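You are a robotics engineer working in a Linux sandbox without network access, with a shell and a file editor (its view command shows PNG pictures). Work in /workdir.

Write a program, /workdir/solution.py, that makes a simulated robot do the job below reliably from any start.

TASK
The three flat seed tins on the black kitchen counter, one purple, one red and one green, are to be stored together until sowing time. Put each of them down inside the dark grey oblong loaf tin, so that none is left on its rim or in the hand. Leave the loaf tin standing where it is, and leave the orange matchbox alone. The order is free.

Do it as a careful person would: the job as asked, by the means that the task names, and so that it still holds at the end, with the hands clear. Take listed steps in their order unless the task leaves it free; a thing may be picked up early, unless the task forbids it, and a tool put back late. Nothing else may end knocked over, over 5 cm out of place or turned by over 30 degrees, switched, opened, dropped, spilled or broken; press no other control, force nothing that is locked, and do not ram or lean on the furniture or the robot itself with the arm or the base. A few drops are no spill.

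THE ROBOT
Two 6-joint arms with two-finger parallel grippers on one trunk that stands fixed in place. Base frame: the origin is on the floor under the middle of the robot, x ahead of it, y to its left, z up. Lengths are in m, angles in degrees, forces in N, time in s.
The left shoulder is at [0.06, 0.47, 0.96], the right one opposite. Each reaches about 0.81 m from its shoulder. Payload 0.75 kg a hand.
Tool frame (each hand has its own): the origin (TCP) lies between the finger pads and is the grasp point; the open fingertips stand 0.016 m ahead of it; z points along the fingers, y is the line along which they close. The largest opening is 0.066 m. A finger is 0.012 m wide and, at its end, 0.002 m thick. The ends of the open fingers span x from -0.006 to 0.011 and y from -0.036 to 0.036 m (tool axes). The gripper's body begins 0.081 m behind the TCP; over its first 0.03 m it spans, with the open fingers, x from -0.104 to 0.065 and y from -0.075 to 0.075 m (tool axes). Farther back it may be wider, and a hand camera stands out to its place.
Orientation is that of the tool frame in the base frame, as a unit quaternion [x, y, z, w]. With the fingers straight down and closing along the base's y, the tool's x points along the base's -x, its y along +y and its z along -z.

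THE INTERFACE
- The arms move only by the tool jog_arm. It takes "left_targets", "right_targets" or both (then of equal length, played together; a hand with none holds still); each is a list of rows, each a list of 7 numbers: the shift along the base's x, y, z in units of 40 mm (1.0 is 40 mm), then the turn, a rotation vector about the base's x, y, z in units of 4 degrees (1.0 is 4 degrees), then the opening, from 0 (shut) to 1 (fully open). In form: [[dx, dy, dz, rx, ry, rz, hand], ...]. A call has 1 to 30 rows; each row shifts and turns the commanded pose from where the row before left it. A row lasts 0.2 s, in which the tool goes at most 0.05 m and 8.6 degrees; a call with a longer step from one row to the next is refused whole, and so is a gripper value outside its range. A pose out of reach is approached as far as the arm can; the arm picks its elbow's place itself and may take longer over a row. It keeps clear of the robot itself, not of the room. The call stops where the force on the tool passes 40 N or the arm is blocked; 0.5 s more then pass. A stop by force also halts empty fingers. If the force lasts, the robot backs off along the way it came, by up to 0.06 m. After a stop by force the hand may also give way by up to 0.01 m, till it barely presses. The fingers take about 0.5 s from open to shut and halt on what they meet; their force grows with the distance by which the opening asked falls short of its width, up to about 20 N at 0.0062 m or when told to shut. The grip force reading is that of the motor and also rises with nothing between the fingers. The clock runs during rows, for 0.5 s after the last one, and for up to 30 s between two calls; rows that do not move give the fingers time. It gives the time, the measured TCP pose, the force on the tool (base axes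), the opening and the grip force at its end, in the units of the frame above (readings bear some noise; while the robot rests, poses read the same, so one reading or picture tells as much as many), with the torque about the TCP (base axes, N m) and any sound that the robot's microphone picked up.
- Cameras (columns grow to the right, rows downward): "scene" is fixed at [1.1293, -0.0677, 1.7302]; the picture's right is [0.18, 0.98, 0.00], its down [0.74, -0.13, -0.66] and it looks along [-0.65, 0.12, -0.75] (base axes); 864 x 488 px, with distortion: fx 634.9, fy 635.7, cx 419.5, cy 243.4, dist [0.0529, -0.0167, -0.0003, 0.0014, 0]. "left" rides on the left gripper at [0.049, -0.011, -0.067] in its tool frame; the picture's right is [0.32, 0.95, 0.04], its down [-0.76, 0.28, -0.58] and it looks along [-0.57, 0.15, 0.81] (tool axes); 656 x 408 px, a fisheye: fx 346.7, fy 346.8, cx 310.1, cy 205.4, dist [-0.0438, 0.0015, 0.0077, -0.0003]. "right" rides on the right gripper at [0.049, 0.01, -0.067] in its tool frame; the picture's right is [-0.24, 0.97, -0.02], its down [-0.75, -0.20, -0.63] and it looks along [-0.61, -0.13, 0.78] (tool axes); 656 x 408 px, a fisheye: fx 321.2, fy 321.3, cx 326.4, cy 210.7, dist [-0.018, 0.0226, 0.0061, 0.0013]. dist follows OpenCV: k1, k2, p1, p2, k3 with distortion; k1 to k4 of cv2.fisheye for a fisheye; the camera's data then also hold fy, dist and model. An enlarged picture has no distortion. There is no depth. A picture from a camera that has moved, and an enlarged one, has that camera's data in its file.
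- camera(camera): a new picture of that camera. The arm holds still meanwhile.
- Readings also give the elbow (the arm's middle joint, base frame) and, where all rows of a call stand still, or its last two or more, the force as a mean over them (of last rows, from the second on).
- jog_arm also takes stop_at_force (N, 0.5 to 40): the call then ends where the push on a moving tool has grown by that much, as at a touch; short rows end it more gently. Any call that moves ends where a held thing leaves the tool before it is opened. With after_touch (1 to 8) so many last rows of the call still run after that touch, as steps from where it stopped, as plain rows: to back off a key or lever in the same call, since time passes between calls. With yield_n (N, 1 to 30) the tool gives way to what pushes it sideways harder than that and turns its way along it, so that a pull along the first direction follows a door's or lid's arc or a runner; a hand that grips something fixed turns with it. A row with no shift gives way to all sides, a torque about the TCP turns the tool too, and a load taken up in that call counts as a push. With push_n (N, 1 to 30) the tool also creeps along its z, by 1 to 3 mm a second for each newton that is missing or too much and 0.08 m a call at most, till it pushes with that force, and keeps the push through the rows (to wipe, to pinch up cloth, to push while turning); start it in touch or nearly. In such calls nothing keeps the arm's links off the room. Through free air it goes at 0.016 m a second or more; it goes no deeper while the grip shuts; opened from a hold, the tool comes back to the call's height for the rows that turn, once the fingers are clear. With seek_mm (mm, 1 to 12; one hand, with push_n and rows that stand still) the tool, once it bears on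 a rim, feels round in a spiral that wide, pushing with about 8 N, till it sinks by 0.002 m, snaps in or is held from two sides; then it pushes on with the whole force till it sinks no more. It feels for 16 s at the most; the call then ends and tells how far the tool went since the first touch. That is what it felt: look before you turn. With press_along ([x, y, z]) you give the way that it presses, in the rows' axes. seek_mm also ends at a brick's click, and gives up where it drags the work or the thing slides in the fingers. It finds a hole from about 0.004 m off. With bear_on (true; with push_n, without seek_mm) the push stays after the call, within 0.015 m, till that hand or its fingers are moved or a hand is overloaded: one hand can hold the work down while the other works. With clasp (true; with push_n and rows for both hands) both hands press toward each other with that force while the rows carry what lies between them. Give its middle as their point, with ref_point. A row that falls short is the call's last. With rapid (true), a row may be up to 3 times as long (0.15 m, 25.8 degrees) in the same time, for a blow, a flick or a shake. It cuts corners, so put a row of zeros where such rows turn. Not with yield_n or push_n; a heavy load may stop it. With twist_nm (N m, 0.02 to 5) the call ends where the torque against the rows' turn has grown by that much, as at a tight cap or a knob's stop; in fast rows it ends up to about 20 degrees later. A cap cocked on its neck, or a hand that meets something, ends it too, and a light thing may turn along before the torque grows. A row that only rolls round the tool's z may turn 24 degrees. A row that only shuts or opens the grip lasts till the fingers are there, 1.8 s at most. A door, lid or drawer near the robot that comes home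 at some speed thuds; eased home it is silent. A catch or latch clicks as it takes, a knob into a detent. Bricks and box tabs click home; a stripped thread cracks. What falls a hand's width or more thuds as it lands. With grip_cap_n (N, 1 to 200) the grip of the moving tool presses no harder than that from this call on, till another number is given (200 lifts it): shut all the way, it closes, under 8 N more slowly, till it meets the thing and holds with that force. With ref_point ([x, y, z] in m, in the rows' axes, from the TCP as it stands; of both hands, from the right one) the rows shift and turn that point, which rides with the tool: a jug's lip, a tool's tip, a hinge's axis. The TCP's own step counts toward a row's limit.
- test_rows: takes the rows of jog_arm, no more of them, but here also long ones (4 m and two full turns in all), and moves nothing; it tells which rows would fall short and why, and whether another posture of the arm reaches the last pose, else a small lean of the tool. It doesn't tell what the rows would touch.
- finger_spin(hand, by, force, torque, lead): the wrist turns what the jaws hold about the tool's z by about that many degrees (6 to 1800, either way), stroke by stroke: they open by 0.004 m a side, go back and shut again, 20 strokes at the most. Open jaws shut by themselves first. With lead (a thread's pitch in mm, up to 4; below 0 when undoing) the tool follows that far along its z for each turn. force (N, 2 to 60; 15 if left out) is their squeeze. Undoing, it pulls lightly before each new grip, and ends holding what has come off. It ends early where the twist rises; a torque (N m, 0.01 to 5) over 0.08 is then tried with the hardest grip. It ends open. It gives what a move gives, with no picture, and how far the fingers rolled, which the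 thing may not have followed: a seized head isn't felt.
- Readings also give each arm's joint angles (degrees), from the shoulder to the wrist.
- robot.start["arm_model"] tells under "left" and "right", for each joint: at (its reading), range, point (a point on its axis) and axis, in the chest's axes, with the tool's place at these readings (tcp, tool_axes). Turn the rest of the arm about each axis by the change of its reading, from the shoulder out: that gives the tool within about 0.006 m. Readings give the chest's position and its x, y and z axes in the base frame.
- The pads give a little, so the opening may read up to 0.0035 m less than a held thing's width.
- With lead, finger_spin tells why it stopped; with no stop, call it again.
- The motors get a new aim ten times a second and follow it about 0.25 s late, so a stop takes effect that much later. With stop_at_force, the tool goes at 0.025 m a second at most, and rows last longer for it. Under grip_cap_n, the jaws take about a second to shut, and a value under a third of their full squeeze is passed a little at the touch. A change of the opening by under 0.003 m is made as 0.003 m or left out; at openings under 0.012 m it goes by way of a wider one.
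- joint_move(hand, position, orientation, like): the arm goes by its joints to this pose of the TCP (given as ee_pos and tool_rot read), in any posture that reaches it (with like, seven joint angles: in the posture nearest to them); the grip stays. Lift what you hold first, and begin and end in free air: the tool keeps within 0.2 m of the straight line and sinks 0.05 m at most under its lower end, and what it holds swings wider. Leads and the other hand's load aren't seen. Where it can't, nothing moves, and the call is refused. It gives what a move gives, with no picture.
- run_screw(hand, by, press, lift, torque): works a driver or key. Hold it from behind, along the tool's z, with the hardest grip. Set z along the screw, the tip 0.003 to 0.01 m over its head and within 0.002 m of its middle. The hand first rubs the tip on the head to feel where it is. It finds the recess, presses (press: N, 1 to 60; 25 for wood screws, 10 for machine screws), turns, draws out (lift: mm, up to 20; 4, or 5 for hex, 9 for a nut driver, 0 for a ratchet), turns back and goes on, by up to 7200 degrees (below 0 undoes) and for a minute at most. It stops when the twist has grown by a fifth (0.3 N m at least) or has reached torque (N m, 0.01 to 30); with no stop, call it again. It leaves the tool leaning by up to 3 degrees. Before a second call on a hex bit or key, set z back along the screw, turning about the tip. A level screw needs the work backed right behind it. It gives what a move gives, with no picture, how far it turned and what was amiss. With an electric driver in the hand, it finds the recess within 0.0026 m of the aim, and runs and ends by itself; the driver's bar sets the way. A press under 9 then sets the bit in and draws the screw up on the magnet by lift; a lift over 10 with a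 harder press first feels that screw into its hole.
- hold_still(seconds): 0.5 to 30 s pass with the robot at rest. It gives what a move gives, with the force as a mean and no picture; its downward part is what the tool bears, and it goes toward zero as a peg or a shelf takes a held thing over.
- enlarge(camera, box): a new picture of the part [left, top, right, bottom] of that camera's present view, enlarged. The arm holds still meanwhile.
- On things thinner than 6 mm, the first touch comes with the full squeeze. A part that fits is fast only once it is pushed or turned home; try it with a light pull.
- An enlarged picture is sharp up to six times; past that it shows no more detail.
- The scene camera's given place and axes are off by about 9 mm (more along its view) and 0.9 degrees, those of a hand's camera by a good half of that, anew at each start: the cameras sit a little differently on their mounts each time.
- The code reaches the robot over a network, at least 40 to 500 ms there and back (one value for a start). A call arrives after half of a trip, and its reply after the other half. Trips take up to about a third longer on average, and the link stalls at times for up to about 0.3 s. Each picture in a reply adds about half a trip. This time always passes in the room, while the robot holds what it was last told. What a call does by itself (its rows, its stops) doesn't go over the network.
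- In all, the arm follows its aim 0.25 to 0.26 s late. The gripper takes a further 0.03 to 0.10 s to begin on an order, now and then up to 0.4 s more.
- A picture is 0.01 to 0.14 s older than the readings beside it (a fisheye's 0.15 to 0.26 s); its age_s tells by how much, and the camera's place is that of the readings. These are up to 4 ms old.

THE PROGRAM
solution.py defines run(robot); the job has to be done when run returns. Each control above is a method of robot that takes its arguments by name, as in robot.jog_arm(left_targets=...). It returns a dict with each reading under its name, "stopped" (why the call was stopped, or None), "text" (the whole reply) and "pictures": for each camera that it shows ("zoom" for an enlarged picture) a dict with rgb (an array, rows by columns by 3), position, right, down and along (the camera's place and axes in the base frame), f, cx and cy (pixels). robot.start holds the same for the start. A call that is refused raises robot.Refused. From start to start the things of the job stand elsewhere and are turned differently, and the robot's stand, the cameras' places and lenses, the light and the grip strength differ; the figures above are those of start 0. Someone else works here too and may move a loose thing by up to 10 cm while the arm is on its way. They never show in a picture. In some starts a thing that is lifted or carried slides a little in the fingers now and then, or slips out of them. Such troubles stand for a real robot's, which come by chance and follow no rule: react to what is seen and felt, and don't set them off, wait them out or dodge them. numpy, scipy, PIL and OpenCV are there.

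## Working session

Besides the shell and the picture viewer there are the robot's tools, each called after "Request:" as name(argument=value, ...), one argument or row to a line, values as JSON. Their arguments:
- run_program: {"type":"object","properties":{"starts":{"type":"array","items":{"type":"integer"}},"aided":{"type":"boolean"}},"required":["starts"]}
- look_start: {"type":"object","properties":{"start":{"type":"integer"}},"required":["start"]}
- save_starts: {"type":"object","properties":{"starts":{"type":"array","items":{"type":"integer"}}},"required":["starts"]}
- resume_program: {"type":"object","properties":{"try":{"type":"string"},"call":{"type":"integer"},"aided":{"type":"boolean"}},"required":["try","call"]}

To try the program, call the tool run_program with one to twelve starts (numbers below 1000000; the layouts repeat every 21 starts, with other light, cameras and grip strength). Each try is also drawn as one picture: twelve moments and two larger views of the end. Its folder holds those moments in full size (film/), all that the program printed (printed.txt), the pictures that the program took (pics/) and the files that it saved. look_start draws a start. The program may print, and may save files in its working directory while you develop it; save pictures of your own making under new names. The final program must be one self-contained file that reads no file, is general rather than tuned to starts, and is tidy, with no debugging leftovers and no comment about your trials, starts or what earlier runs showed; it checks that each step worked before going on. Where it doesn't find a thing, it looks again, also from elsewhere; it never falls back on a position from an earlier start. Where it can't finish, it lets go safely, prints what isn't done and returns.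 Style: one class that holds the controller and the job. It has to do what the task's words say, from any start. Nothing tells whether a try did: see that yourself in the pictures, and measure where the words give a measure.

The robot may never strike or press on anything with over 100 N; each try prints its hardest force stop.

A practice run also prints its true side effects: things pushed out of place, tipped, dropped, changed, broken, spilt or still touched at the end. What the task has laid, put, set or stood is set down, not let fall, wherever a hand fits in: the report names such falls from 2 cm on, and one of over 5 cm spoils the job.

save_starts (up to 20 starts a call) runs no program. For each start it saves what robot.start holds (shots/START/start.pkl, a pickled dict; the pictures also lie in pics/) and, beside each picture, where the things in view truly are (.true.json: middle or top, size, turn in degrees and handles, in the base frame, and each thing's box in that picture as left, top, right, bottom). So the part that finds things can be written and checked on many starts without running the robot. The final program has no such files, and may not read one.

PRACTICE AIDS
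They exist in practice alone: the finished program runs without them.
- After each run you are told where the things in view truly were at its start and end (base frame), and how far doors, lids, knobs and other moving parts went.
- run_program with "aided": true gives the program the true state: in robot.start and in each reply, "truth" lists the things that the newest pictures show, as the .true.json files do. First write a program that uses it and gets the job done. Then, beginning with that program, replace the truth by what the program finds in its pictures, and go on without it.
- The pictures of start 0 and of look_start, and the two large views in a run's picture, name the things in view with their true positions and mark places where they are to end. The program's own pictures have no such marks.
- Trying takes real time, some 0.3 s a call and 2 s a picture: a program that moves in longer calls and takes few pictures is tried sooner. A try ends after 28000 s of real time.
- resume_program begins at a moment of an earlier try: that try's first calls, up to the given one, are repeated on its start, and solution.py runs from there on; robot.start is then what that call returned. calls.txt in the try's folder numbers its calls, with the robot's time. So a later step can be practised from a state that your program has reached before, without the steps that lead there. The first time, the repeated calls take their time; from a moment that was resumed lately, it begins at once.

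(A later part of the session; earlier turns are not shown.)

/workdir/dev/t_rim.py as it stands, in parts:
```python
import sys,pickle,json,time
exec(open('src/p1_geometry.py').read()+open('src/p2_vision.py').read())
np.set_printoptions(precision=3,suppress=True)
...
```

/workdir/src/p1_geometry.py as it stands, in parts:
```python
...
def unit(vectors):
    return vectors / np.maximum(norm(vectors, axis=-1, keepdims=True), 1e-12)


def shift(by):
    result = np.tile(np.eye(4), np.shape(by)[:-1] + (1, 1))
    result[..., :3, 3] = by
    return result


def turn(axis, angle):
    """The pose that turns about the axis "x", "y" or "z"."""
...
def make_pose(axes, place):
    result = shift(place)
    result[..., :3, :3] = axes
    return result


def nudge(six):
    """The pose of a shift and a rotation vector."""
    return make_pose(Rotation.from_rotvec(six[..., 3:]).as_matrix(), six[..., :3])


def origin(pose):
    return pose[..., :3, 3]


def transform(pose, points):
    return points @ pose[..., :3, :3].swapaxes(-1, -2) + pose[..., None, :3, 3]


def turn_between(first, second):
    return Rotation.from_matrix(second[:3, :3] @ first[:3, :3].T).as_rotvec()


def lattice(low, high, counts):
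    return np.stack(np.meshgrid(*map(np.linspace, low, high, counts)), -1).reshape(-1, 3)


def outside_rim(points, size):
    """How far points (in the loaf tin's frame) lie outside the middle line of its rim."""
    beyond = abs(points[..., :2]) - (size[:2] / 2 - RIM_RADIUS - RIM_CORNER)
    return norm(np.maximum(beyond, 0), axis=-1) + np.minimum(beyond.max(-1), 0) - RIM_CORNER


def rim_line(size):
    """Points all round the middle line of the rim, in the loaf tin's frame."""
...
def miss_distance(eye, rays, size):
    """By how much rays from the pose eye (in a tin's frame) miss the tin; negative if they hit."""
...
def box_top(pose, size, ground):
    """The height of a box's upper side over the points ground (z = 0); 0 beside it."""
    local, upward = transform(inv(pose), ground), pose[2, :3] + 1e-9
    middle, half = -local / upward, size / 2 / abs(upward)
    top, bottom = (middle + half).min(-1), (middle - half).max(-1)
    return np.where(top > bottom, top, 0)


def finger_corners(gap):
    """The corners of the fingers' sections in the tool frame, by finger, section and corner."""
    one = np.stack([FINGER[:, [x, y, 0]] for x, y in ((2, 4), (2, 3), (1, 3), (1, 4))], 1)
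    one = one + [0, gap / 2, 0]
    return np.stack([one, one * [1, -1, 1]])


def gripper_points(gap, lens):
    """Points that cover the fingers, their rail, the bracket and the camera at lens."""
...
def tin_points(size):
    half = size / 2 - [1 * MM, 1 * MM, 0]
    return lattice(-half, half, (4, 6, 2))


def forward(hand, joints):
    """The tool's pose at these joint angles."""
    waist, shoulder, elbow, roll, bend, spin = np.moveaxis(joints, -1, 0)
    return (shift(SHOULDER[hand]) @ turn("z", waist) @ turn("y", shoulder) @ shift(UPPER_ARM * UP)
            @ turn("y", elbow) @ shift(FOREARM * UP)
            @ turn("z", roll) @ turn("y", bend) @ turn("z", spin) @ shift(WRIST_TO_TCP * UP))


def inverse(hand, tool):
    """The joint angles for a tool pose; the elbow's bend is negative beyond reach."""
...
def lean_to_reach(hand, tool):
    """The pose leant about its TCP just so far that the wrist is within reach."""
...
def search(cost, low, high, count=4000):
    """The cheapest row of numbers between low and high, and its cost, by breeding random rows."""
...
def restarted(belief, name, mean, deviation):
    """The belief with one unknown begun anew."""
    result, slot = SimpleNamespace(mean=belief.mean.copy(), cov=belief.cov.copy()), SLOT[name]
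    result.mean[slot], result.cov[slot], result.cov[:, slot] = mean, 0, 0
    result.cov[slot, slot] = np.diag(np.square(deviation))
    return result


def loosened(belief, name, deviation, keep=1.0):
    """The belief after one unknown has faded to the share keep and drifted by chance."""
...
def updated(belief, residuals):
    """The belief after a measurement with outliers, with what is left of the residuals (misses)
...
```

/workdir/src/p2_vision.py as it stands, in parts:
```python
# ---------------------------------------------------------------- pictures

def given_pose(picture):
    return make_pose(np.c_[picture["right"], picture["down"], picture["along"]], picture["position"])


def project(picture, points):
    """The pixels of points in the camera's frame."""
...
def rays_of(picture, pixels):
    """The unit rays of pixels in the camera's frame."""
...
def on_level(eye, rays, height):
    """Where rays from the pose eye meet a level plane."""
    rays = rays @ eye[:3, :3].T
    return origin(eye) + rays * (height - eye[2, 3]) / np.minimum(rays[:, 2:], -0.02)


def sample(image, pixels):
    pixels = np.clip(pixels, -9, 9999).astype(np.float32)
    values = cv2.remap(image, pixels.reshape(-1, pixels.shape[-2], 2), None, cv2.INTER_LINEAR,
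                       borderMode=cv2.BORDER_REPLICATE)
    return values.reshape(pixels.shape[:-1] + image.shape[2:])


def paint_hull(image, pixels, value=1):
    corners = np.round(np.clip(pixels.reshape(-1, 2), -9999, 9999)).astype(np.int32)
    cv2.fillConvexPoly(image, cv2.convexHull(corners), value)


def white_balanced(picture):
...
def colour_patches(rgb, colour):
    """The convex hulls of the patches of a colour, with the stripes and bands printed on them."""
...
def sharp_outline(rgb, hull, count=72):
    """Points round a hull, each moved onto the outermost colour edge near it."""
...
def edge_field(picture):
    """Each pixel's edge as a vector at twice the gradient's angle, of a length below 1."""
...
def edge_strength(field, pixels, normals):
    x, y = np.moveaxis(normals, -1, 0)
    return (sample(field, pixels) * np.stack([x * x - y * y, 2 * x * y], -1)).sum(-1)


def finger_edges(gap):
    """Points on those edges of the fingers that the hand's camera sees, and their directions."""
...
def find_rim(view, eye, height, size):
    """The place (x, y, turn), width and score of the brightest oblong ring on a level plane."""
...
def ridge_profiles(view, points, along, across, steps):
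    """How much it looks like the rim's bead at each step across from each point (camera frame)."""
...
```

```bash
cd /workdir && cat > src/p3_belief.py <<'E'
class SeedTinJob:
    """Looks, plans and moves the arms until all three seed tins lie in the loaf tin."""

    def __init__(self, robot):
        self.robot = robot
        means, deviations = map(np.concatenate, zip(*UNKNOWNS.values()))
        self.belief = SimpleNamespace(mean=means, cov=np.diag(deviations ** 2))
        self.holder = {}        # for each tin that is found: "counter", "loaf" or a hand
        self.loaf_found = False
        self.matchbox = None    # its outline on the counter
        self.firm_ground = []   # points where there is known to be counter
        self.reading = robot.start
        self.joints = {hand: inverse(hand, self.read_pose(hand)) for hand in HANDS}
        self.command = dict(self.joints)
        self.heading = {hand: np.zeros(6) for hand in HANDS}
        self.friction = {hand: JOINT_FRICTION.copy() for hand in HANDS}
        self.extra_sag = {hand: np.zeros(6) for hand in HANDS}
        self.opening = {hand: FULL_GAP for hand in HANDS}
        self.parked = set()
        pictures = robot.start["pictures"]
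        self.mount = {hand: inv(self.read_pose(hand)) @ given_pose(pictures[hand]) for hand in HANDS}
        self.finger_fields = {hand: [edge_field(pictures[hand])] for hand in HANDS}

    # ------------------------------------------------------------ what is believed

    def read_pose(self, hand):
        return make_pose(Rotation.from_quat(self.reading[f"{hand}_tool_rot"]).as_matrix(),
                         self.reading[f"{hand}_ee_pos"])

    def gap(self, hand):
        return self.reading[f"{hand}_finger_gap"]

    def value(self, name, state=None):
        return (self.belief.mean if state is None else state)[..., SLOT[name]]

    def size(self, thing, state=None):
        width, ratio, height = np.moveaxis(self.value(f"{thing} size", state), -1, 0)
        return np.stack([width, width * ratio, height], -1)

    def arm_errors(self, hand, state=None):
        """An arm's joint zeros and gains, and the error poses at its base and at its tool."""
        zeros, gains, base, tool, play = (self.value((hand, part), state)
                                          for part in ("zeros", "gains", "base", "tool", "play"))
        return zeros, gains, shift(base), shift(tool) @ nudge(play)

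    def tool_at(self, hand, joints, state=None):
        """Where the tool truly is when the joints read so."""
        zeros, gains, base, tool = self.arm_errors(hand, state)
        return base @ forward(hand, joints + zeros + gains * (joints - JOINT_MIDDLE)) @ tool

    def joints_for(self, hand, pose):
        """What the joints have to read for the tool to be truly at a pose."""
        zeros, gains, base, tool = self.arm_errors(hand)
        return (inverse(hand, inv(base) @ pose @ inv(tool)) - zeros + gains * JOINT_MIDDLE) / (1 + gains)

    def reachable(self, hand, pose):
        _, _, base, tool = self.arm_errors(hand)
        return base @ lean_to_reach(hand, inv(base) @ pose @ inv(tool)) @ tool

    def pose(self, thing, state=None, holder=None):
        """The pose of a hand, a tin, the loaf tin's foot, or the level of flat tins on the counter."""
        if thing in HANDS:
            return self.tool_at(thing, self.joints[thing], state)
        level = self.value("counter", state) * UP
        if thing == "counter":
            return shift(level + self.size("tin", state) * UP / 2)
        own = self.value(thing, state)
        if thing == "loaf":
            return shift(level + own * [1, 1, 0]) @ turn("z", own[..., 2])
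        return (self.pose(holder or self.holder[thing], state) @ shift(own[..., :3])
                @ turn("z", own[..., 3]) @ turn("x", own[..., 4]) @ turn("y", own[..., 5]))

    def eye(self, view, state=None):
        if view.camera in HANDS:
            error = self.value((view.camera, "mount"), state)
            return self.tool_at(view.camera, view.joints, state) @ self.mount[view.camera] @ nudge(error)
        place = shift(view.picture["position"])
        return place @ nudge(self.value("scene", state)) @ inv(place) @ given_pose(view.picture)

    def hand_over(self, name, holder, pose, spread, swing):
        """From now on a tin goes with this holder; it is about at this pose."""
        local = inv(self.pose(holder)) @ pose
        angles = [np.arctan2(-local[0, 1], local[1, 1]), np.arcsin(np.clip(local[2, 1], -1, 1)),
                  np.arctan2(-local[2, 0], local[2, 2])]
        self.holder[name] = holder
        self.belief = restarted(self.belief, name, np.r_[origin(local), angles],
                                np.r_[np.ones(3) * spread, np.ones(3) * swing])

    def is_inside(self, name):
        if name not in self.holder:
            return False
        local, size = inv(self.pose("loaf")) @ self.pose(name), self.size("loaf")
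        corners = transform(local, tin_points(self.size("tin")))
        return outside_rim(corners, size).max() < 0 and local[2, 3] < size[2] - 8 * MM

    # ------------------------------------------------------------ looking

    def take_view(self, camera, zoom_on=None):
        """A new picture, made ready for measuring; the scene's may be enlarged round a point."""
        if zoom_on is None:
            picture = self.robot.camera(camera=camera)["pictures"][camera]
        else:
            whole = self.robot.start["pictures"][camera]
            point = transform(inv(self.eye(SimpleNamespace(camera=camera, picture=whole))), zoom_on[None])[0]
            half = np.array([0.27, 0.16]) * whole["f"] / point[2]
            middle = np.clip(project(whole, point), half, np.subtract(whole["rgb"].shape[1::-1], half + 1))
            box = [int(edge) for edge in np.r_[middle - half, middle + half]]
            picture = self.robot.enlarge(camera=camera, box=box)["pictures"]["zoom"]
        view = SimpleNamespace(camera=camera, picture=picture, rgb=white_balanced(picture),
                               shade=np.log(picture["rgb"].mean(2, dtype=np.float32) + 8))
        hidden = np.pad(np.zeros(np.subtract(view.shade.shape, 2), np.uint8), 1, constant_values=1)
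        if camera in HANDS:
            view.joints = self.joints[camera] = inverse(camera, given_pose(picture) @ inv(self.mount[camera]))
            if camera in self.finger_fields and self.opening[camera] == FULL_GAP:
                self.calibrate_mount(view)
            to_camera = inv(self.eye(view)) @ self.pose(camera)
            for finger in finger_corners(self.gap(camera)):
                for near, far in zip(finger, finger[1:]):
                    points = np.linspace(near[:3], far[:3], 6).reshape(-1, 3)
                    paint_hull(hidden, project(picture, transform(to_camera, points)))
        view.hidden = cv2.dilate(hidden, np.ones((11, 11)))
        return view

    def calibrate_mount(self, view):
        """Finds how a hand's camera truly sits, from where it sees the edges of the fingers."""
        hand, picture = view.camera, view.picture
        self.finger_fields[hand].append(edge_field(picture))
        field = np.mean(self.finger_fields[hand], 0)
        points, directions = finger_edges(self.gap(hand))

        def pixels(error, places=points):
            return project(picture, transform(inv(self.mount[hand] @ nudge(error)), places))

        normals = unit(pixels(np.zeros(6), points + 1e-4 * directions) - pixels(np.zeros(6)))[:, ::-1] * [1, -1]
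        blurred, bound = cv2.GaussianBlur(field, (0, 0), 2.5), np.r_[[18 * MM] * 3, 0, 0, 0]
        error, _ = search(lambda rows: -edge_strength(blurred, pixels(rows), normals).mean(1), -bound, bound, 12000)
        for reach in (8, 4, 3):
            steps = np.arange(-reach, reach, 0.2)
            lines = pixels(error)[:, None] + steps[:, None] * normals[:, None]
            strength = ndimage.gaussian_filter1d(edge_strength(field, lines, normals[:, None]), 4, axis=1)
            found, clear = lines[np.arange(len(lines)), strength.argmax(1)], strength.max(1) > 0.15
            fit = updated(self.belief, lambda state: clear * (
                (pixels(self.value((hand, "mount"), state)) - found) * normals).sum(-1) / 1.5)
            error = self.value((hand, "mount"), fit.mean)
        if np.mean(clear & (abs(fit.misses) < 1)) > 0.5:
            self.belief = fit
            del self.finger_fields[hand]

    def see_loaf(self, view, belief=None):
        """Measures the rim near where it is believed to be. Tells whether it was there."""
        belief = loosened(belief or self.belief, "loaf", [0.3 * MM, 0.3 * MM, 0.1 * DEG])

        def rim(state):
            return transform(inv(self.eye(view, state)) @ self.pose("loaf", state),
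                             rim_line(self.size("loaf", state)))

        points = rim(belief.mean)
        along = unit(np.roll(points, -1, 0) - np.roll(points, 1, 0))
        across = unit(np.cross(along, points))
        pixels = project(view.picture, points)
        shown = (sample(view.hidden, pixels) == 0) & (np.ptp(sample(view.rgb, pixels), axis=1) < 0.1)
        if shown.sum() < 24:
            return False
        points, along, across = points[shown], along[shown], across[shown]
        root = np.linalg.cholesky(belief.cov)
        slopes = ((rim(belief.mean + 1e-4 * root.T)[:, shown] - points) * across).sum(-1) / 1e-4
        _, spread, modes = np.linalg.svd(slopes, full_matrices=False)
        modes, step = spread[:8, None] * modes[:8], 0.3 * MM
        half = int(min(3.5 * norm(modes, axis=0).max() + 9 * MM, 0.09) / step)
        steps, each = np.arange(-half, half + 1) * step, np.arange(len(points))
        ridge = ridge_profiles(view, points, along, across, steps)
        blurred = ndimage.gaussian_filter1d(ridge, 3, axis=1)

        def cost(rows):
            cells = np.clip(np.round(rows @ modes / step).astype(int) + half, 0, 2 * half)
            return 0.003 * (rows ** 2).sum(1) - blurred[each, cells].mean(1)

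        offsets = search(cost, [-3.5] * 8, [3.5] * 8, 12000)[0] @ modes
        ridge = ridge * (abs(steps - offsets[:, None]) < 2.5 * MM)
        clear = ridge.max(1) > 0.2
        planes = unit(np.cross(along, points + steps[ridge.argmax(1), None] * across))
        noise = np.hypot(1.5 * MM, 1.5 * norm(points, axis=1) / view.picture["f"])
        fit = updated(belief, lambda state: clear * (rim(state)[..., shown, :] * planes).sum(-1) / noise)
        if fit.surprise > 35 or np.mean(clear & (abs(fit.misses) < 0.6)) < 0.62:
            return False
        self.belief = fit
        return True

    def find_loaf(self, view):
        """Looks for the rim all over a picture. Tells whether it was found."""
        size = self.size("loaf")
        place, _, score = find_rim(view, self.eye(view), self.value("counter")[0] + size[2] - RIM_RADIUS, size)
        anew = restarted(self.belief, "loaf", place, [0.02, 0.02, 3 * DEG])
        return score > 0.25 and self.see_loaf(view, anew)

    def patches(self, view, colour, height):
        """The hulls of a colour within the arms' reach, each with its outline and area on a level."""
        found = []
        for hull in colour_patches(view.rgb, colour):
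            ground = on_level(self.eye(view), rays_of(view.picture, hull), height)
            if norm(ground.mean(0) - origin(self.pose("loaf"))) < 0.55 and ground[:, 0].mean() > 0.15:
                found.append((hull, ground, cv2.contourArea(ground[:, :2].astype(np.float32))))
        return found

    def outlines(self, view, name):
        """For each patch that may be this tin, the rays to the parts of its outline that nothing hides."""
        eye, found = self.eye(view), []
        rim = transform(inv(eye) @ self.pose("loaf"), rim_line(self.size("loaf")))
        rim = np.linspace(rim, np.roll(rim, 1, 0), 6, endpoint=False).reshape(-1, 3)
        held = self.holder.get(name) in HANDS
        for hull, _, area in self.patches(view, name, self.pose(name if held else "counter")[2, 3]):
            if area < 0.0003 or area > 0.012 and view.camera == "scene":
                continue
            pixels = sharp_outline(view.rgb, hull)
            if len(pixels) < 16:
                continue
            rays = rays_of(view.picture, pixels[sample(view.hidden, pixels) == 0])
            if not held:
                rays = rays[norm(np.cross(rays[:, None], rim), axis=2).min(1) > RIM_RADIUS + 3 * MM]
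            if len(rays) >= 16:
                found.append(rays)
        return found[:4]

    def fit_tin(self, view, name, rays, belief, holder):
        """The belief with a tin fitted to an outline, and the share of the outline that agrees."""
        far = norm(origin(self.eye(view)) - origin(self.pose(name, belief.mean, holder)))
        noise = np.hypot(0.9 * MM, 1.2 * far / view.picture["f"])
        fit = updated(belief, lambda state: miss_distance(
            inv(self.pose(name, state, holder)) @ self.eye(view, state), rays, self.size("tin", state)) / noise)
        fit.agreement = np.mean(1 / (1 + fit.misses ** 4)) - np.mean(fit.misses > 3)
        return fit

    def see_tin(self, view, name, outlines):
        """Measures a tin near where it is believed to be. Tells whether it was there."""
        if name not in self.holder:
            return False
        belief = loosened(self.belief, name, [0.2 * MM, 0.2 * MM, 0, 0.3 * DEG, 0, 0])
        for rays in outlines:
            fit = self.fit_tin(view, name, rays, belief, self.holder[name])
            if fit.agreement > 0.6 and fit.surprise < 30:
                self.belief = fit
                return True
        return False

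    def find_tin(self, view, name, outlines):
        """Takes a tin to be where an outline shows it: flat on the counter or, failing that, anyhow."""
        flat = [(0, 0, 0, [0.1, 0.1, 0.1 * MM, 1, 0.1 * DEG, 0.1 * DEG])]
        anyhow = [(rise, tip, roll, [0.1, 0.1, 0.025, 1, 0.3, 0.3])
                  for rise, tip, roll in ((0.02, 0, 0), (0.02, 0, np.pi / 2), (0.03, 1.5, 0))]
        for ways, needed in ((flat, 0.75), (anyhow, 0.85)):
            fits = []
            for rays in (rays for rays in outlines if len(rays) >= (28 if ways is flat else 44)):
                for rise, tip, roll, deviation in ways:
                    spot = on_level(self.eye(view), rays.mean(0)[None], self.pose("counter")[2, 3] + rise)[0]
                    for yaw in np.arange(4) * np.pi / 4:
                        anew = restarted(self.belief, name, [*spot[:2], rise, yaw, tip, roll], deviation)
                        fit = self.fit_tin(view, name, rays, anew, "counter")
                        fits.append((fit.agreement - 0.004 * fit.surprise, len(rays), fit))
            score, count, fit = max(fits, key=lambda entry: entry[0], default=(0, 0, None))
            if score > needed:
                doubt = 1.0 if count < 55 else 0.0
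                self.belief = loosened(fit, name, doubt * np.array([8 * MM, 8 * MM, 0, 15 * DEG, 0, 0]))
                self.holder[name] = "counter"
                if self.is_inside(name):
                    self.hand_over(name, "loaf", self.pose(name), 5 * MM, 8 * DEG)
                elif ways is flat:
                    self.firm_ground.extend(transform(self.pose(name), tin_points(self.size("tin"))))
                return True
        return False

    def see_matchbox(self, view):
        """Keeps the outline of the most vivid orange patch that is about as large as a matchbox."""
        boxes = [(np.ptp(sample(view.rgb, hull.mean(0)[None])), ground)
                 for hull, ground, area in self.patches(view, "orange", self.value("counter")[0] + 0.015)
                 if 0.002 < area < 0.014]
        self.matchbox = max(boxes, key=lambda box: box[0], default=(0, self.matchbox))[1]

    def look(self, camera, zoom_on=None):
        """Takes a picture and brings the belief up to date. Gives the things that it shows."""
        view, seen = self.take_view(camera, zoom_on), set()
        if camera == "scene":
            if self.loaf_found and self.see_loaf(view) or self.find_loaf(view):
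                seen.add("loaf")
                self.loaf_found = True
            if zoom_on is None:
                self.see_matchbox(view)
        outlines = {name: self.outlines(view, name) for name in TINS}
        by_outline = sorted(TINS, key=lambda name: -max(map(len, outlines[name]), default=0))
        seen.update([name for name in by_outline if self.see_tin(view, name, outlines[name])])
        if camera != "scene" and self.loaf_found and self.see_loaf(view):
            seen.add("loaf")
        for name in by_outline:
            if name not in seen and self.holder.get(name) not in HANDS and self.find_tin(view, name, outlines[name]):
                seen.add(name)
        return seen

E
cat > src/p4_motion.py <<'E'
    # ------------------------------------------------------------ moving

    def take_reading(self, hand, reply):
        """Notes where an arm has got to. Tells whether its call ran through."""
        self.reading = reply
        joints = inverse(hand, self.read_pose(hand))
        keep = 0.95 * np.exp(-norm(joints - self.joints[hand]) / 0.7)
        drift = UNKNOWNS[hand, "play"][1] * np.sqrt(1 - keep ** 2)
        self.belief = loosened(self.belief, (hand, "play"), drift, keep)
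        self.joints[hand] = joints
        return reply["stopped"] is None and "out of reach" not in reply["text"]

    def lead(self, hand, joints):
        """How far the commands have to be ahead of the joints, against weight and friction."""
        return sag(joints) + self.extra_sag[hand] + self.friction[hand] * self.heading[hand]

    def send(self, hand, commands):
        """Plays joint commands as rows of jog_arm. Tells whether they all ran."""
        rows, before = [], self.command[hand]
        for command in commands:
            for count in range(1, 200):
                poses = forward(hand, np.linspace(before, command, count + 1))
                steps = np.array([np.r_[(origin(b) - origin(a)) / 0.04, turn_between(a, b) / (4 * DEG)]
                                  for a, b in zip(poses, poses[1:])])
                if norm(steps[:, :3], axis=1).max() < 1.15 and norm(steps[:, 3:], axis=1).max() < 2.1:
                    break
            rows += [step + [float(self.opening[hand] / FULL_GAP)] for step in steps.tolist()]
            before = command
        self.parked.discard(hand)
        for first in range(0, len(rows), 30):
            if not self.take_reading(hand, self.robot.jog_arm(**{f"{hand}_targets": rows[first:first + 30]})):
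                self.take_command(hand, self.joints[hand] + sag(self.joints[hand]))
                return False
        self.command[hand] = before
        return True

    def take_command(self, hand, joints):
        """Commands a pose outright, so that later rows start from a known command."""
        self.command[hand] = np.clip(joints, *JOINT_STOPS)
        self.heading[hand] = np.zeros(6)
        pose = forward(hand, self.command[hand])
        self.take_reading(hand, self.robot.joint_move(
            hand=hand, position=origin(pose).tolist(),
            orientation=Rotation.from_matrix(pose[:3, :3]).as_quat().tolist()))

    def move(self, hand, *poses, pace=0.03):
        """Takes the tool through poses on straight lines, pace metres a row. Tells whether it ran through."""
        path = [self.joints[hand]]
        for pose in poses:
            start, goal = self.tool_at(hand, path[-1]), self.joints_for(hand, self.reachable(hand, pose))
            if abs(goal[5] - path[-1][5]) > 330 * DEG:
                goal[5] = path[-1][5]
            count = 1 + int(max(norm(origin(pose) - origin(start)) / pace, abs(goal - path[-1]).max() / (7 * DEG)))
            sweep = np.linspace(path[-1], goal, count + 1)[1:]
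            line = self.tool_at(hand, sweep)
            line[:, :3, 3] = np.linspace(origin(start), origin(pose), count + 1)[1:]
            change = self.joints_for(hand, self.reachable(hand, line)) - sweep
            path += list(sweep + (change + np.pi) % (2 * np.pi) - np.pi)
        commands = []
        for before, joints in zip(path, path[1:]):
            moving = abs(joints - before) > 0.03 * DEG
            self.heading[hand] = np.where(moving, np.sign(joints - before), self.heading[hand])
            if not commands:
                commands.append(before + self.lead(hand, before))
            commands.append(joints + self.lead(hand, joints))
        if not self.send(hand, np.clip(commands + commands[-1:], *JOINT_STOPS)):
            return False
        unexpected = self.command[hand] - self.joints[hand] - self.lead(hand, self.joints[hand])
        unexpected = np.clip(unexpected, -0.4 * DEG, 0.4 * DEG)
        self.extra_sag[hand] = np.clip(self.extra_sag[hand] + 0.5 * unexpected, -DEG, DEG)
        self.friction[hand] = np.clip(self.friction[hand] + 0.3 * unexpected * self.heading[hand],
                                      0.3 * JOINT_FRICTION, 2 * JOINT_FRICTION)
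        return True

    def set_fingers(self, hand, gap, rows=3):
        self.opening[hand] = min(gap, FULL_GAP)
        return self.send(hand, [self.command[hand]] * rows)

    def travel_height(self):
        return self.value("counter")[0] + self.size("loaf")[2] + 0.05

    def raised(self, pose):
        return shift(max(self.travel_height() - pose[2, 3], 0) * UP) @ pose

    def travel(self, hand, pose):
        """Goes up, over everything on the counter, and down to a pose."""
        ends = [self.raised(end) for end in (self.pose(hand), pose) if end[2, 3] < self.travel_height() - 5 * MM]
        return self.move(hand, *ends, pose)

    def park(self, hand):
        if hand not in self.parked and self.travel(hand, shift(SHOULDER[hand] + PARKED) @ turn("y", np.pi)):
            self.parked.add(hand)

E
cat > src/p5_plan.py <<'E'
    # ------------------------------------------------------------ planning (costs are in mm of fall)

    def terrain(self, without=None):
        """A function that gives the height of what lies under points, widened by a margin in mm."""
        loaf, size, level = self.pose("loaf"), self.size("loaf"), self.value("counter")[0]
        corner, cells = origin(loaf) * [1, 1, 0] - [0.4, 0.5, 0], (801, 1001)
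        ground = lattice(corner, corner + [0.8, 1.0, 0], cells + (1,))
        out = outside_rim(transform(inv(loaf), ground), size)
        wall = np.interp(out, [-WALL_INSET, -RIM_RADIUS, -RIM_RADIUS / 2], [LOAF_FLOOR, size[2] - RIM_RADIUS, size[2]])
        heights = level + wall * (out < RIM_RADIUS)
        for name, holder in self.holder.items():
            if name != without and holder not in HANDS:
                near = norm(ground - origin(self.pose(name)) * [1, 1, 0], axis=1) < 0.06
                heights[near] = np.maximum(heights[near], box_top(self.pose(name), self.size("tin"), ground[near]))
        maps = {0: heights.reshape(cells[::-1]).astype(np.float32)}
        if self.matchbox is not None:
            box = np.zeros_like(maps[0])
            paint_hull(box, (self.matchbox - corner)[:, :2] / MM, float(level + 0.035))
            maps[0] = np.maximum(maps[0], box)

        def height(points, margin=0):
            if margin not in maps:
                maps[margin] = cv2.dilate(maps[0], cv2.getStructuringElement(cv2.MORPH_ELLIPSE, (2 * margin + 1,) * 2))
            column, row = (np.clip(((points[..., k] - corner[k]) / MM + 0.5).astype(int), 0, cells[k] - 1)
                           for k in (0, 1))
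            return maps[margin][row, column]

        return height

    @staticmethod
    def overlap(height, pose, points, margin):
        """How far points at a pose would have to rise to be clear of the terrain."""
        placed = transform(pose, points)
        return (height(placed, margin) - placed[..., 2]).max(-1)

    def gripper(self, hand, gap):
        """The gripper's points, with some air under all but the fingertips."""
        points = gripper_points(gap, origin(self.mount[hand] @ nudge(self.value((hand, "mount")))))
        return points + np.interp(points[:, 2:], [-0.06, 0.01], [3 * MM, 0]) * UP

    def strain(self, hand, pose):
        """The cost of a pose for being near or beyond the ends of the joints' travel."""
        joints = self.joints_for(hand, pose)
        excess = abs(joints - np.clip(joints, *JOINT_COMFORT)) / DEG
        return (0.5 * excess + 0.3 * excess ** 2).sum(-1)

    def plan_view(self, hand, point):
        """A pose above everything from which the hand's camera looks steeply down on a point."""
        aim = unit(np.array([0.0, -0.12, 1.0]))

        def poses(rows):
            yaw, pitch, roll, side, far = rows.T
            axes = turn("z", yaw) @ turn("y", np.pi + pitch) @ turn("x", roll)
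            sight = far[..., None] * unit(aim + side[..., None] * [1, 0, 0])
            return shift(point) @ axes @ shift(-origin(self.mount[hand] @ shift(sight)))

        def cost(rows):
            tool = poses(rows)
            slant = np.arccos(unit(origin(tool @ self.mount[hand]) - point)[:, 2])
            way = abs(self.joints_for(hand, tool) - self.joints[hand]).max(1)
            low = np.maximum(self.travel_height() - tool[:, 2, 3], 0)
            return (self.strain(hand, tool) + 5 * low / MM + 40 * slant ** 2 + 2 * way
                    + 20 * rows[:, 3] ** 2 + 60 * rows[:, 4] + 5 * (rows[:, 1:3] ** 2).sum(1))

        return poses(search(cost, [-np.pi, -0.6, -0.6, -0.5, 0.18], [np.pi, 0.6, 0.6, 0.5, 0.4], 2000)[0])

    def plan_set_down(self, hand, held, height, near=None):
        """The tool pose at which a tin (at held in the tool frame) rests in the loaf tin, and its cost."""
        loaf, size, tin_size = self.pose("loaf"), self.size("loaf"), self.size("tin")
        gripper, tin = self.gripper(hand, abs(held[1, :3]).round() @ tin_size + 5 * MM), tin_points(tin_size)
        floor = loaf[2, 3] + LOAF_FLOOR

        def poses(rows):
            x, y, yaw, pitch, roll = rows.T
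            tool = (loaf @ shift(np.stack([x, y, 0 * x], -1)) @ turn("z", yaw) @ turn("x", roll)
                    @ turn("y", np.pi + pitch) @ shift(-origin(held)))
            by_tin = self.overlap(height, tool @ held, tin, 1)
            rise = np.maximum(by_tin, self.overlap(height, tool, gripper, 3))
            return shift(rise[..., None] * UP) @ tool

        def cost(rows):
            tool = poses(rows)
            placed = tool @ held
            support = height(origin(placed)[:, None] + lattice([-0.006] * 3, [0.006] * 3, (2, 2, 1))).min(1)
            fall = (placed[:, 2, 3] - tin_size[2] / 2 - support) / MM
            pile = (support - floor) / tin_size[2]
            beyond = outside_rim(transform(inv(loaf) @ placed, tin), size).max(1) + RIM_RADIUS + 6 * MM
            return (self.strain(hand, tool) + 0.6 * fall + 0.05 * fall ** 2 + 5 * pile + 2 * pile ** 2
                    + 10 * np.maximum(beyond, 0) / MM + 15 * (1 - abs(placed[:, 2, 2]))
                    + 3 * (1 + tool[:, 2, 2]) - 30 * abs(rows[:, 1]) - 15 * (placed[:, 0, 3] - loaf[0, 3]))

        bound = np.array([0.025, size[1] / 2 - 0.04, np.pi, 0.9, 0.7])
        row, total = search(cost, -bound, bound) if near is None else search(
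            cost, near - [0.01, 0.015, 0.15, 0.12, 0.12], near + [0.01, 0.015, 0.15, 0.12, 0.12], 1200)
        return SimpleNamespace(pose=poses(row), cost=total, row=row)

    @staticmethod
    def grip_frame(tin, side):
        """Tool axes at a tin's middle: closing across its width (its thickness if it is on edge), pointing down."""
        closing = np.where(abs(tin[..., 2, :1]) < 0.7, tin[..., :3, 0], tin[..., :3, 2]) * np.sign(side)[..., None]
        down = unit(closing * closing[..., 2:] - UP)
        return make_pose(np.stack([np.cross(closing, down), closing, down], -1), origin(tin))

    def grip_width(self, tin):
        return self.size("tin")[0 if abs(tin[2, 0]) < 0.7 else 2]

    def grips(self, hand, tin, width, rows, height, onward):
        """Tool poses and costs of grips on a tin; rows: side, pitch, roll, twist, offset from its middle."""
        side, pitch, roll, twist, offset = rows.T
        tool = (self.grip_frame(tin, side) @ shift(offset[..., None] * [1, 0, 0]) @ turn("z", twist)
                @ turn("x", roll) @ turn("y", pitch) @ shift(-PINCH))
        gap = min(width + 0.02, FULL_GAP)
        rise = np.maximum(self.overlap(height, tool, self.gripper(hand, gap), 3) + 1.5 * MM, 0)
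        tool = shift(rise[..., None] * UP) @ tool
        high = (rise + gap / 2 * abs(np.sin(roll))) / MM
        room = (gap - width / np.cos(twist) - 0.012 * abs(np.tan(twist)) - 0.012 * abs(roll)) / MM
        return tool, (self.strain(hand, tool) + np.interp(pitch, PITCHES, onward) + 0.5 * high + 0.6 * high ** 2
                      + 60 * twist ** 2 + 2 * np.maximum(min(7, (gap - width) / MM) - room, 0) ** 2
                      + 5 * pitch ** 2 + 0.05 * (offset / MM) ** 2)

    def set_down_costs(self, hand, height):
        """What the set-down costs more than it must for each pitch of the grip."""
        costs = np.array([self.plan_set_down(hand, shift(PINCH) @ turn("y", -pitch) @ turn("z", np.pi / 2), height).cost
                          for pitch in PITCHES])
        return costs - costs.min()

    def plan_grip(self, hand, name, height, onward):
        """The best grip on a tin, as the tool's pose in the tin's frame, and its cost."""
        tin = self.pose(name)
        width = self.grip_width(tin)
        row, cost = search(lambda rows: self.grips(hand, tin, width, rows, height, onward)[1],
                           [-1, PITCHES[0], -0.15, -0.25, -0.012], [1, PITCHES[-1], 0.15, 0.25, 0.012])
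        return SimpleNamespace(local=inv(tin) @ self.grips(hand, tin, width, row, height, onward)[0], cost=cost, row=row)

E
cat > dev/load.py <<'E'
import sys,pickle,json,time,glob
sys.path.insert(0,'.')
exec(''.join(open(f).read() for f in sorted(glob.glob('src/p*.py'))))
np.set_printoptions(precision=1,suppress=True,linewidth=200)
def start(i): return pickle.load(open(f'shots/{i}/start.pkl','rb'))
def things(i):
    T=json.load(open(f'shots/{i}/pics/000_scene.true.json'))['things']
    return [t for t in T if t['name']=='seed tin'],[t for t in T if t['name']=='loaf tin' and 'centre' in t][0]
def true_job(i):
    j=SeedTinJob(SimpleNamespace(start=start(i))); T,lf=things(i); m=j.belief.mean
    m[SLOT['counter']]=lf['foot_top_z'][0]; s=T[0]['size']; m[SLOT['tin size']]=s[0],s[1]/s[0],s[2]
    s=lf['size']; m[SLOT['loaf size']]=s[1],s[0]/s[1],s[2]; m[SLOT['loaf']]=*lf['centre'][:2],(lf['yaw']+90)*DEG
    for n,t in zip(TINS,T): m[SLOT[n]]=*t['centre'][:2],0,t['yaw']*DEG,0,0; j.holder[n]='counter'
    return j
E
cat > dev/t_plan.py <<'E'
exec(open('dev/load.py').read())
for i in map(int,sys.argv[1:]):
    j=true_job(i)
    def hand_for(n): return min(HANDS,key=lambda h:2*norm(origin(j.pose(n))-SHOULDER[h])+norm(origin(j.pose('loaf'))-SHOULDER[h]))
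    for n in sorted(TINS,key=lambda n:norm(origin(j.pose('loaf'))-SHOULDER[hand_for(n)])):
        t=time.time(); h=hand_for(n); H=j.terrain(n); on=j.set_down_costs(h,H); g=j.plan_grip(h,n,H,on)
        held=shift(PINCH)@turn('y',-g.row[1])@shift([-g.row[4],0,0])@turn('z',np.pi/2)
        p=j.plan_set_down(h,held,H); pl=p.pose@held; sup=H(origin(pl)); hh=j.size('tin')[2]
        print(i,n[0],h[0],'grip',g.row[1:]/[DEG,DEG,DEG,MM],round(g.cost),'on',on.round().astype(int),'| put',(p.row/[MM,MM,DEG,DEG,DEG]).round().astype(int),round(p.cost),'fall',round((pl[2,3]-hh/2-sup)*1e3),'sup',round((sup-j.value('counter')[0])*1e3),'tilt',round(np.arccos(abs(pl[2,2]))/DEG),'t',round(time.time()-t,1))
        j.hand_over(n,'loaf',shift([*origin(pl)[:2],sup+hh/2])@turn('z',np.arctan2(pl[1,0],pl[0,0])),.01,.1)
E
export OMP_NUM_THREADS=1; (python3 dev/t_plan.py $(seq 0 10) > /tmp/a.txt 2>&1 & python3 dev/t_plan.py $(seq 11 20) > /tmp/b.txt 2>&1; wait; cat /tmp/a.txt /tmp/b.txt | tr -s ' ')
```

```text
Traceback (most recent call last):
 File "/workdir/dev/t_plan.py", line 6, in <module>
 t=time.time(); h=hand_for(n); H=j.terrain(n); on=j.set_down_costs(h,H); g=j.plan_grip(h,n,H,on)
 ~~~~~~~~~~~^^^^^^^^^^
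 File "<string>", line 986, in plan_grip
 File "<string>", line 218, in search
 File "<string>", line 986, in <lambda>
 File "<string>", line 965, in grips
 File "<string>", line 957, in grip_frame
 File "<string>", line 90, in make_pose
ValueError: could not broadcast input array from shape (4000,3,3) into shape (3,3)
Traceback (most recent call last):
 File "/workdir/dev/t_plan.py", line 6, in <module>
 t=time.time(); h=hand_for(n); H=j.terrain(n); on=j.set_down_costs(h,H); g=j.plan_grip(h,n,H,on)
 ~~~~~~~~~~~^^^^^^^^^^
 File "<string>", line 986, in plan_grip
 File "<string>", line 218, in search
 File "<string>", line 986, in <lambda>
 File "<string>", line 965, in grips
 File "<string>", line 957, in grip_frame
 File "<string>", line 90, in make_pose
ValueError: could not broadcast input array from shape (4000,3,3) into shape (3,3)
```

```bash
cd /workdir && wc -l src/* && python3 - <<'E'
import re
p='src/p1_geometry.py'; s=open(p).read()
s=s.replace("    result = shift(place)\n    result[..., :3, :3] = axes","    result = shift(np.broadcast_to(place, axes.shape[:-1]))\n    result[..., :3, :3] = axes")
open(p,'w').write(s)
E
export OMP_NUM_THREADS=1; (python3 dev/t_plan.py $(seq 0 10) > /tmp/a.txt 2>&1 & python3 dev/t_plan.py $(seq 11 20) > /tmp/b.txt 2>&1; wait; cat /tmp/a.txt /tmp/b.txt | tr -s ' ')
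```

```text
  263 src/p1_geometry.py
  203 src/p2_vision.py
  296 src/p3_belief.py
   93 src/p4_motion.py
  134 src/p5_plan.py
  989 total
0 p r grip [28. -0. 0.2 -0. ] 2 on [15 12 13 20 5 0 5] | put [ -7 -36 -1 28 5] 1 fall 2 sup 4 tilt 5 t 1.2
0 r r grip [27.9 -0. -0.3 0. ] 2 on [4 0 2 4 2 0 1] | put [ -4 -56 0 28 1] 6 fall 0 sup 21 tilt 1 t 1.1
0 g l grip [24.2 -4.5 10.8 1.3] 36 on [0 0 2 5 8 6 6] | put [ 6 -70 -112 46 2] 40 fall 15 sup 38 tilt 22 t 1.2
1 p r grip [ 2.3 0. -0. 0. ] 0 on [7 2 0 0 0 1 6] | put [ 0 53 -160 2 0] -2 fall 0 sup 4 tilt 0 t 1.1
1 r r grip [-0. -0. -0. 0.1] 0 on [6 2 0 0 0 1 5] | put [ -3 -61 179 0 0] -1 fall 0 sup 4 tilt 0 t 1.1
1 g r grip [12.1 -0. -0.1 0. ] 0 on [1 0 0 1 0 1 2] | put [ -2 72 -26 12 0] 4 fall 0 sup 21 tilt 0 t 1.1
2 g l grip [15. -0. 0.1 0.1] 0 on [9 4 0 1 0 1 8] | put [ 2 -52 175 15 0] -1 fall 0 sup 4 tilt 0 t 1.1
2 p r grip [15. 0. 0.2 0. ] 0 on [5 4 1 4 0 4 6] | put [ 2 20 -6 15 8] 2 fall 4 sup 4 tilt 8 t 1.1
2 r r grip [ 9.5 0. 0.4 -0.1] 0 on [1 0 0 0 0 0 2] | put [ 4 -60 8 9 0] 6 fall 0 sup 22 tilt 0 t 1.1
3 p r grip [15. -0. 0.3 -0.1] 0 on [8 3 1 7 0 3 7] | put [ 3 -52 -4 15 0] -1 fall 0 sup 4 tilt 0 t 1.1
3 r r grip [15. 0. -0.1 -0. ] 0 on [2 0 0 1 0 0 2] | put [ 6 -57 -4 15 0] 6 fall 0 sup 23 tilt 0 t 1.1
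3 g l grip [-38. 0. -0.1 -0. ] 2 on [ 0 3 8 18 9 3 2] | put [ 0 -57 36 -39 0] 18 fall 1 sup 42 tilt 1 t 1.1
4 g l grip [28. 0. -0.1 -0.1] 1 on [30 15 30 23 11 0 10] | put [ 1 -11 -171 28 -23] 13 fall 10 sup 4 tilt 23 t 1.1
4 p r grip [28. -0. 0.3 0.1] 1 on [ 4 5 8 13 4 0 2] | put [ 1 -34 -14 31 12] 9 fall 3 sup 23 tilt 12 t 1.1
4 r r grip [-28.5 -8.6 -14.3 -9.8] 1288 on [ 0 0 5 13 4 0 0] | put [ 3 -57 156 -34 -5] 19 fall 1 sup 42 tilt 8 t 1.0
5 p r grip [28. -0. 0.1 -0.1] 1 on [ 5 0 2 10 2 0 2] | put [ -7 -60 3 28 0] -1 fall 0 sup 4 tilt 0 t 1.0
5 r r grip [ 14.9 8.6 -14.3 11.8] 243 on [1 0 0 2 0 0 1] | put [ 5 -75 -80 17 0] 6 fall 0 sup 23 tilt 2 t 1.1
5 g l grip [28. 0. -4. 0.1] 2 on [0 0 2 3 1 0 0] | put [ -11 -75 -168 28 0] 17 fall 0 sup 42 tilt 0 t 1.1
6 p r grip [-28. 0. 0. -0.] 1 on [ 4 0 4 19 2 0 2] | put [ 1 -36 165 -25 -10] 7 fall 7 sup 4 tilt 11 t 1.1
6 r r grip [40. -1.3 11.4 3.1] 15 on [0 0 4 9 3 0 1] | put [ -7 -52 -1 39 1] 7 fall 0 sup 23 tilt 1 t 1.0
6 g l grip [40. -3.3 9.1 -3.1] 17 on [0 0 2 5 2 0 0] | put [ -4 -70 -87 40 0] 18 fall 0 sup 42 tilt 0 t 1.0
7 p r grip [14.5 0. -0.1 0. ] 0 on [10 6 1 1 0 3 10] | put [ 0 41 -5 14 0] -2 fall 0 sup 4 tilt 0 t 1.1
7 r r grip [ 0. -0. 0.1 0.1] 0 on [ 8 6 1 0 0 3 10] | put [ 1 -53 180 0 0] -1 fall 0 sup 4 tilt 0 t 1.1
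7 g l grip [40. -0. 3.4 -0. ] 3 on [ 1 3 12 24 12 2 0] | put [ 7 -36 -173 34 -10] 13 fall 6 sup 21 tilt 11 t 1.1
8 p r grip [15. -0. 0.1 -0. ] 1 on [4 0 0 1 0 0 4] | put [ 3 52 -11 15 0] -2 fall 0 sup 4 tilt 0 t 1.1
8 r r grip [-0. 0. -0. -0.] 0 on [4 0 0 0 0 1 4] | put [ -4 -64 -179 0 0] -1 fall 0 sup 4 tilt 0 t 1.1
8 g r grip [33. -5.5 4.5 -7.6] 38 on [1 0 1 2 0 0 1] | put [ -5 76 -86 28 -2] 4 fall 0 sup 23 tilt 6 t 1.1
9 p r grip [40. -0. 0. 0.] 3 on [20 24 33 16 4 11 0] | put [ 1 -23 -17 35 14] 42 fall 23 sup 4 tilt 15 t 1.1
9 r r grip [40. -0. -0.1 -0.1] 3 on [ 2 2 11 22 10 2 0] | put [ 1 -19 -22 36 13] 15 fall 7 sup 22 tilt 14 t 1.1
9 g l grip [-23.9 0.6 11. 0.8] 4 on [ 2 0 0 12 4 3 0] | put [ 6 -39 65 -46 1] 22 fall 3 sup 40 tilt 22 t 1.1
10 g l grip [26.1 0. 0.1 0. ] 1 on [ 6 2 2 10 1 0 4] | put [ 6 -56 180 26 0] -1 fall 0 sup 4 tilt 0 t 1.1
10 p r grip [27.1 -0. 0. 0. ] 1 on [0 0 2 4 1 0 0] | put [ -1 -64 5 27 0] 6 fall 0 sup 23 tilt 0 t 1.1
10 r r grip [18.2 -0. -0.1 0. ] 1 on [0 0 1 5 1 0 0] | put [ 10 -73 -16 18 0] 17 fall 0 sup 42 tilt 0 t 1.1
11 g l grip [31.2 -0.6 14.3 -0.8] 8 on [6 2 0 3 0 1 5] | put [ 7 -51 180 28 0] 1 fall 2 sup 4 tilt 3 t 1.2
11 p r grip [40. -0. 0.2 0.1] 3 on [3 3 4 9 8 8 0] | put [ -1 -33 -18 43 12] 22 fall 12 sup 22 tilt 12 t 1.1
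11 r r grip [-38. 0. -0. 0.] 2 on [ 0 2 6 16 7 2 1] | put [ 6 -56 140 -38 -1] 18 fall 0 sup 40 tilt 1 t 1.2
12 p r grip [5. 0. 0. 0.1] 0 on [6 1 0 0 0 0 4] | put [ 1 -57 -7 5 0] -1 fall 0 sup 4 tilt 0 t 1.1
12 r r grip [ 6.7 -8.6 14.3 -11.9] 359 on [6 0 2 4 1 4 5] | put [ 0 -75 -89 7 0] 6 fall 0 sup 22 tilt 0 t 1.1
12 g l grip [-15.3 -0. 0. 0. ] 1 on [0 0 1 2 1 0 0] | put [-11 -72 7 -22 0] 18 fall 1 sup 40 tilt 7 t 1.1
13 g l grip [14.9 0. -0. 0. ] 0 on [11 4 0 1 0 1 7] | put [ 1 -54 -180 15 0] -1 fall 0 sup 4 tilt 0 t 1.1
13 p r grip [28. -0. -0.2 0.2] 2 on [ 3 4 12 21 10 0 0] | put [ 2 -38 -14 30 11] 13 fall 6 sup 21 tilt 11 t 1.1
13 r r grip [-28. -0. 0.2 0.2] 2 on [ 0 0 4 12 5 1 0] | put [ 5 -57 149 -31 0] 18 fall 1 sup 38 tilt 3 t 1.1
14 g l grip [15. -0. -0. 0.] 0 on [8 4 0 4 0 2 8] | put [-4 51 -2 15 0] -1 fall 0 sup 4 tilt 0 t 1.2
14 p r grip [15. 0. -0.2 -0.1] 1 on [2 0 1 3 0 0 2] | put [ -9 52 178 17 0] 7 fall 1 sup 23 tilt 2 t 1.2
14 r r grip [ 22. 0.1 -10.4 0.6] 3 on [0 0 0 2 0 0 1] | put [-6 70 90 22 0] 17 fall 0 sup 42 tilt 0 t 1.2
15 p l grip [ 1. 0. -0. -0.] 0 on [11 4 0 0 0 1 6] | put [ -3 -53 4 1 0] -2 fall 0 sup 4 tilt 0 t 1.1
15 r l grip [-20.3 -2.9 -5.7 5.4] 10 on [8 4 0 0 0 1 6] | put [ -7 46 -180 -17 0] 1 fall 2 sup 4 tilt 4 t 1.1
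15 g l grip [14.9 -0. -0.1 -0. ] 0 on [4 0 0 1 0 1 3] | put [ -3 -69 18 15 0] 4 fall 0 sup 23 tilt 0 t 1.1
16 p r grip [ 0. -0. -0. -0.] 0 on [ 8 4 0 0 0 4 12] | put [ 0 -52 180 0 4] -1 fall 2 sup 4 tilt 4 t 1.1
16 r r grip [ 0.7 -0. -0. 0. ] 0 on [7 5 0 0 0 3 8] | put [ 0 49 -179 1 -2] 0 fall 1 sup 4 tilt 2 t 1.1
16 g r grip [-33.5 0. -1.5 0.7] 4 on [2 1 0 0 0 2 4] | put [ 4 -40 0 -31 0] 6 fall 1 sup 22 tilt 2 t 1.1
17 g l grip [-0. -0. 0. -0.] 0 on [6 2 0 0 0 1 7] | put [ -1 -54 -180 0 0] -1 fall 0 sup 4 tilt 0 t 1.2
17 p r grip [28. -0. -0. -0.] 2 on [ 0 1 5 12 4 1 1] | put [ 4 -47 -6 28 3] 8 fall 2 sup 22 tilt 3 t 1.1
17 r r grip [-20.8 -5.4 -14.3 -12. ] 73 on [ 0 0 3 11 3 0 0] | put [ 3 -64 135 -33 -10] 20 fall 3 sup 40 tilt 16 t 1.1
18 g l grip [28. -0. -0.6 0. ] 2 on [ 9 8 8 18 4 0 6] | put [ 2 -5 -159 30 -22] 13 fall 10 sup 4 tilt 22 t 1.1
18 p r grip [17. 0. 0. 0.] 1 on [ 1 1 5 14 1 0 1] | put [ -4 -30 -24 36 12] 13 fall 5 sup 21 tilt 23 t 1.1
18 r r grip [28. -0. -0.3 -0.1] 2 on [0 0 2 5 3 0 0] | put [ 6 -56 -25 34 2] 18 fall 1 sup 38 tilt 6 t 1.1
19 p r grip [-15. 0. 0.1 -0. ] 0 on [8 3 0 1 0 3 8] | put [ 0 54 172 -15 0] -2 fall 0 sup 4 tilt 0 t 1.1
19 r r grip [ 0. -0. -0.1 0. ] 0 on [7 3 0 0 0 1 7] | put [ -3 -54 180 0 0] -1 fall 0 sup 4 tilt 0 t 1.1
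19 g l grip [40. 0. 0.1 -0. ] 2 on [ 0 3 11 26 8 3 0] | put [ 9 -45 -180 37 0] 8 fall 1 sup 23 tilt 3 t 1.1
20 p r grip [-11. -0. 0.1 0. ] 0 on [10 5 0 1 2 6 14] | put [ 0 43 180 -11 0] -2 fall 0 sup 4 tilt 0 t 1.1
20 r r grip [-3.6 -0. -0. -0. ] 0 on [8 5 0 0 6 5 9] | put [ 0 -34 -180 -3 0] 0 fall 0 sup 4 tilt 0 t 1.1
20 g r grip [28. -0.4 6.6 -0.4] 4 on [3 1 0 1 2 2 4] | put [-4 42 0 27 0] 6 fall 0 sup 23 tilt 1 t 1.1
```

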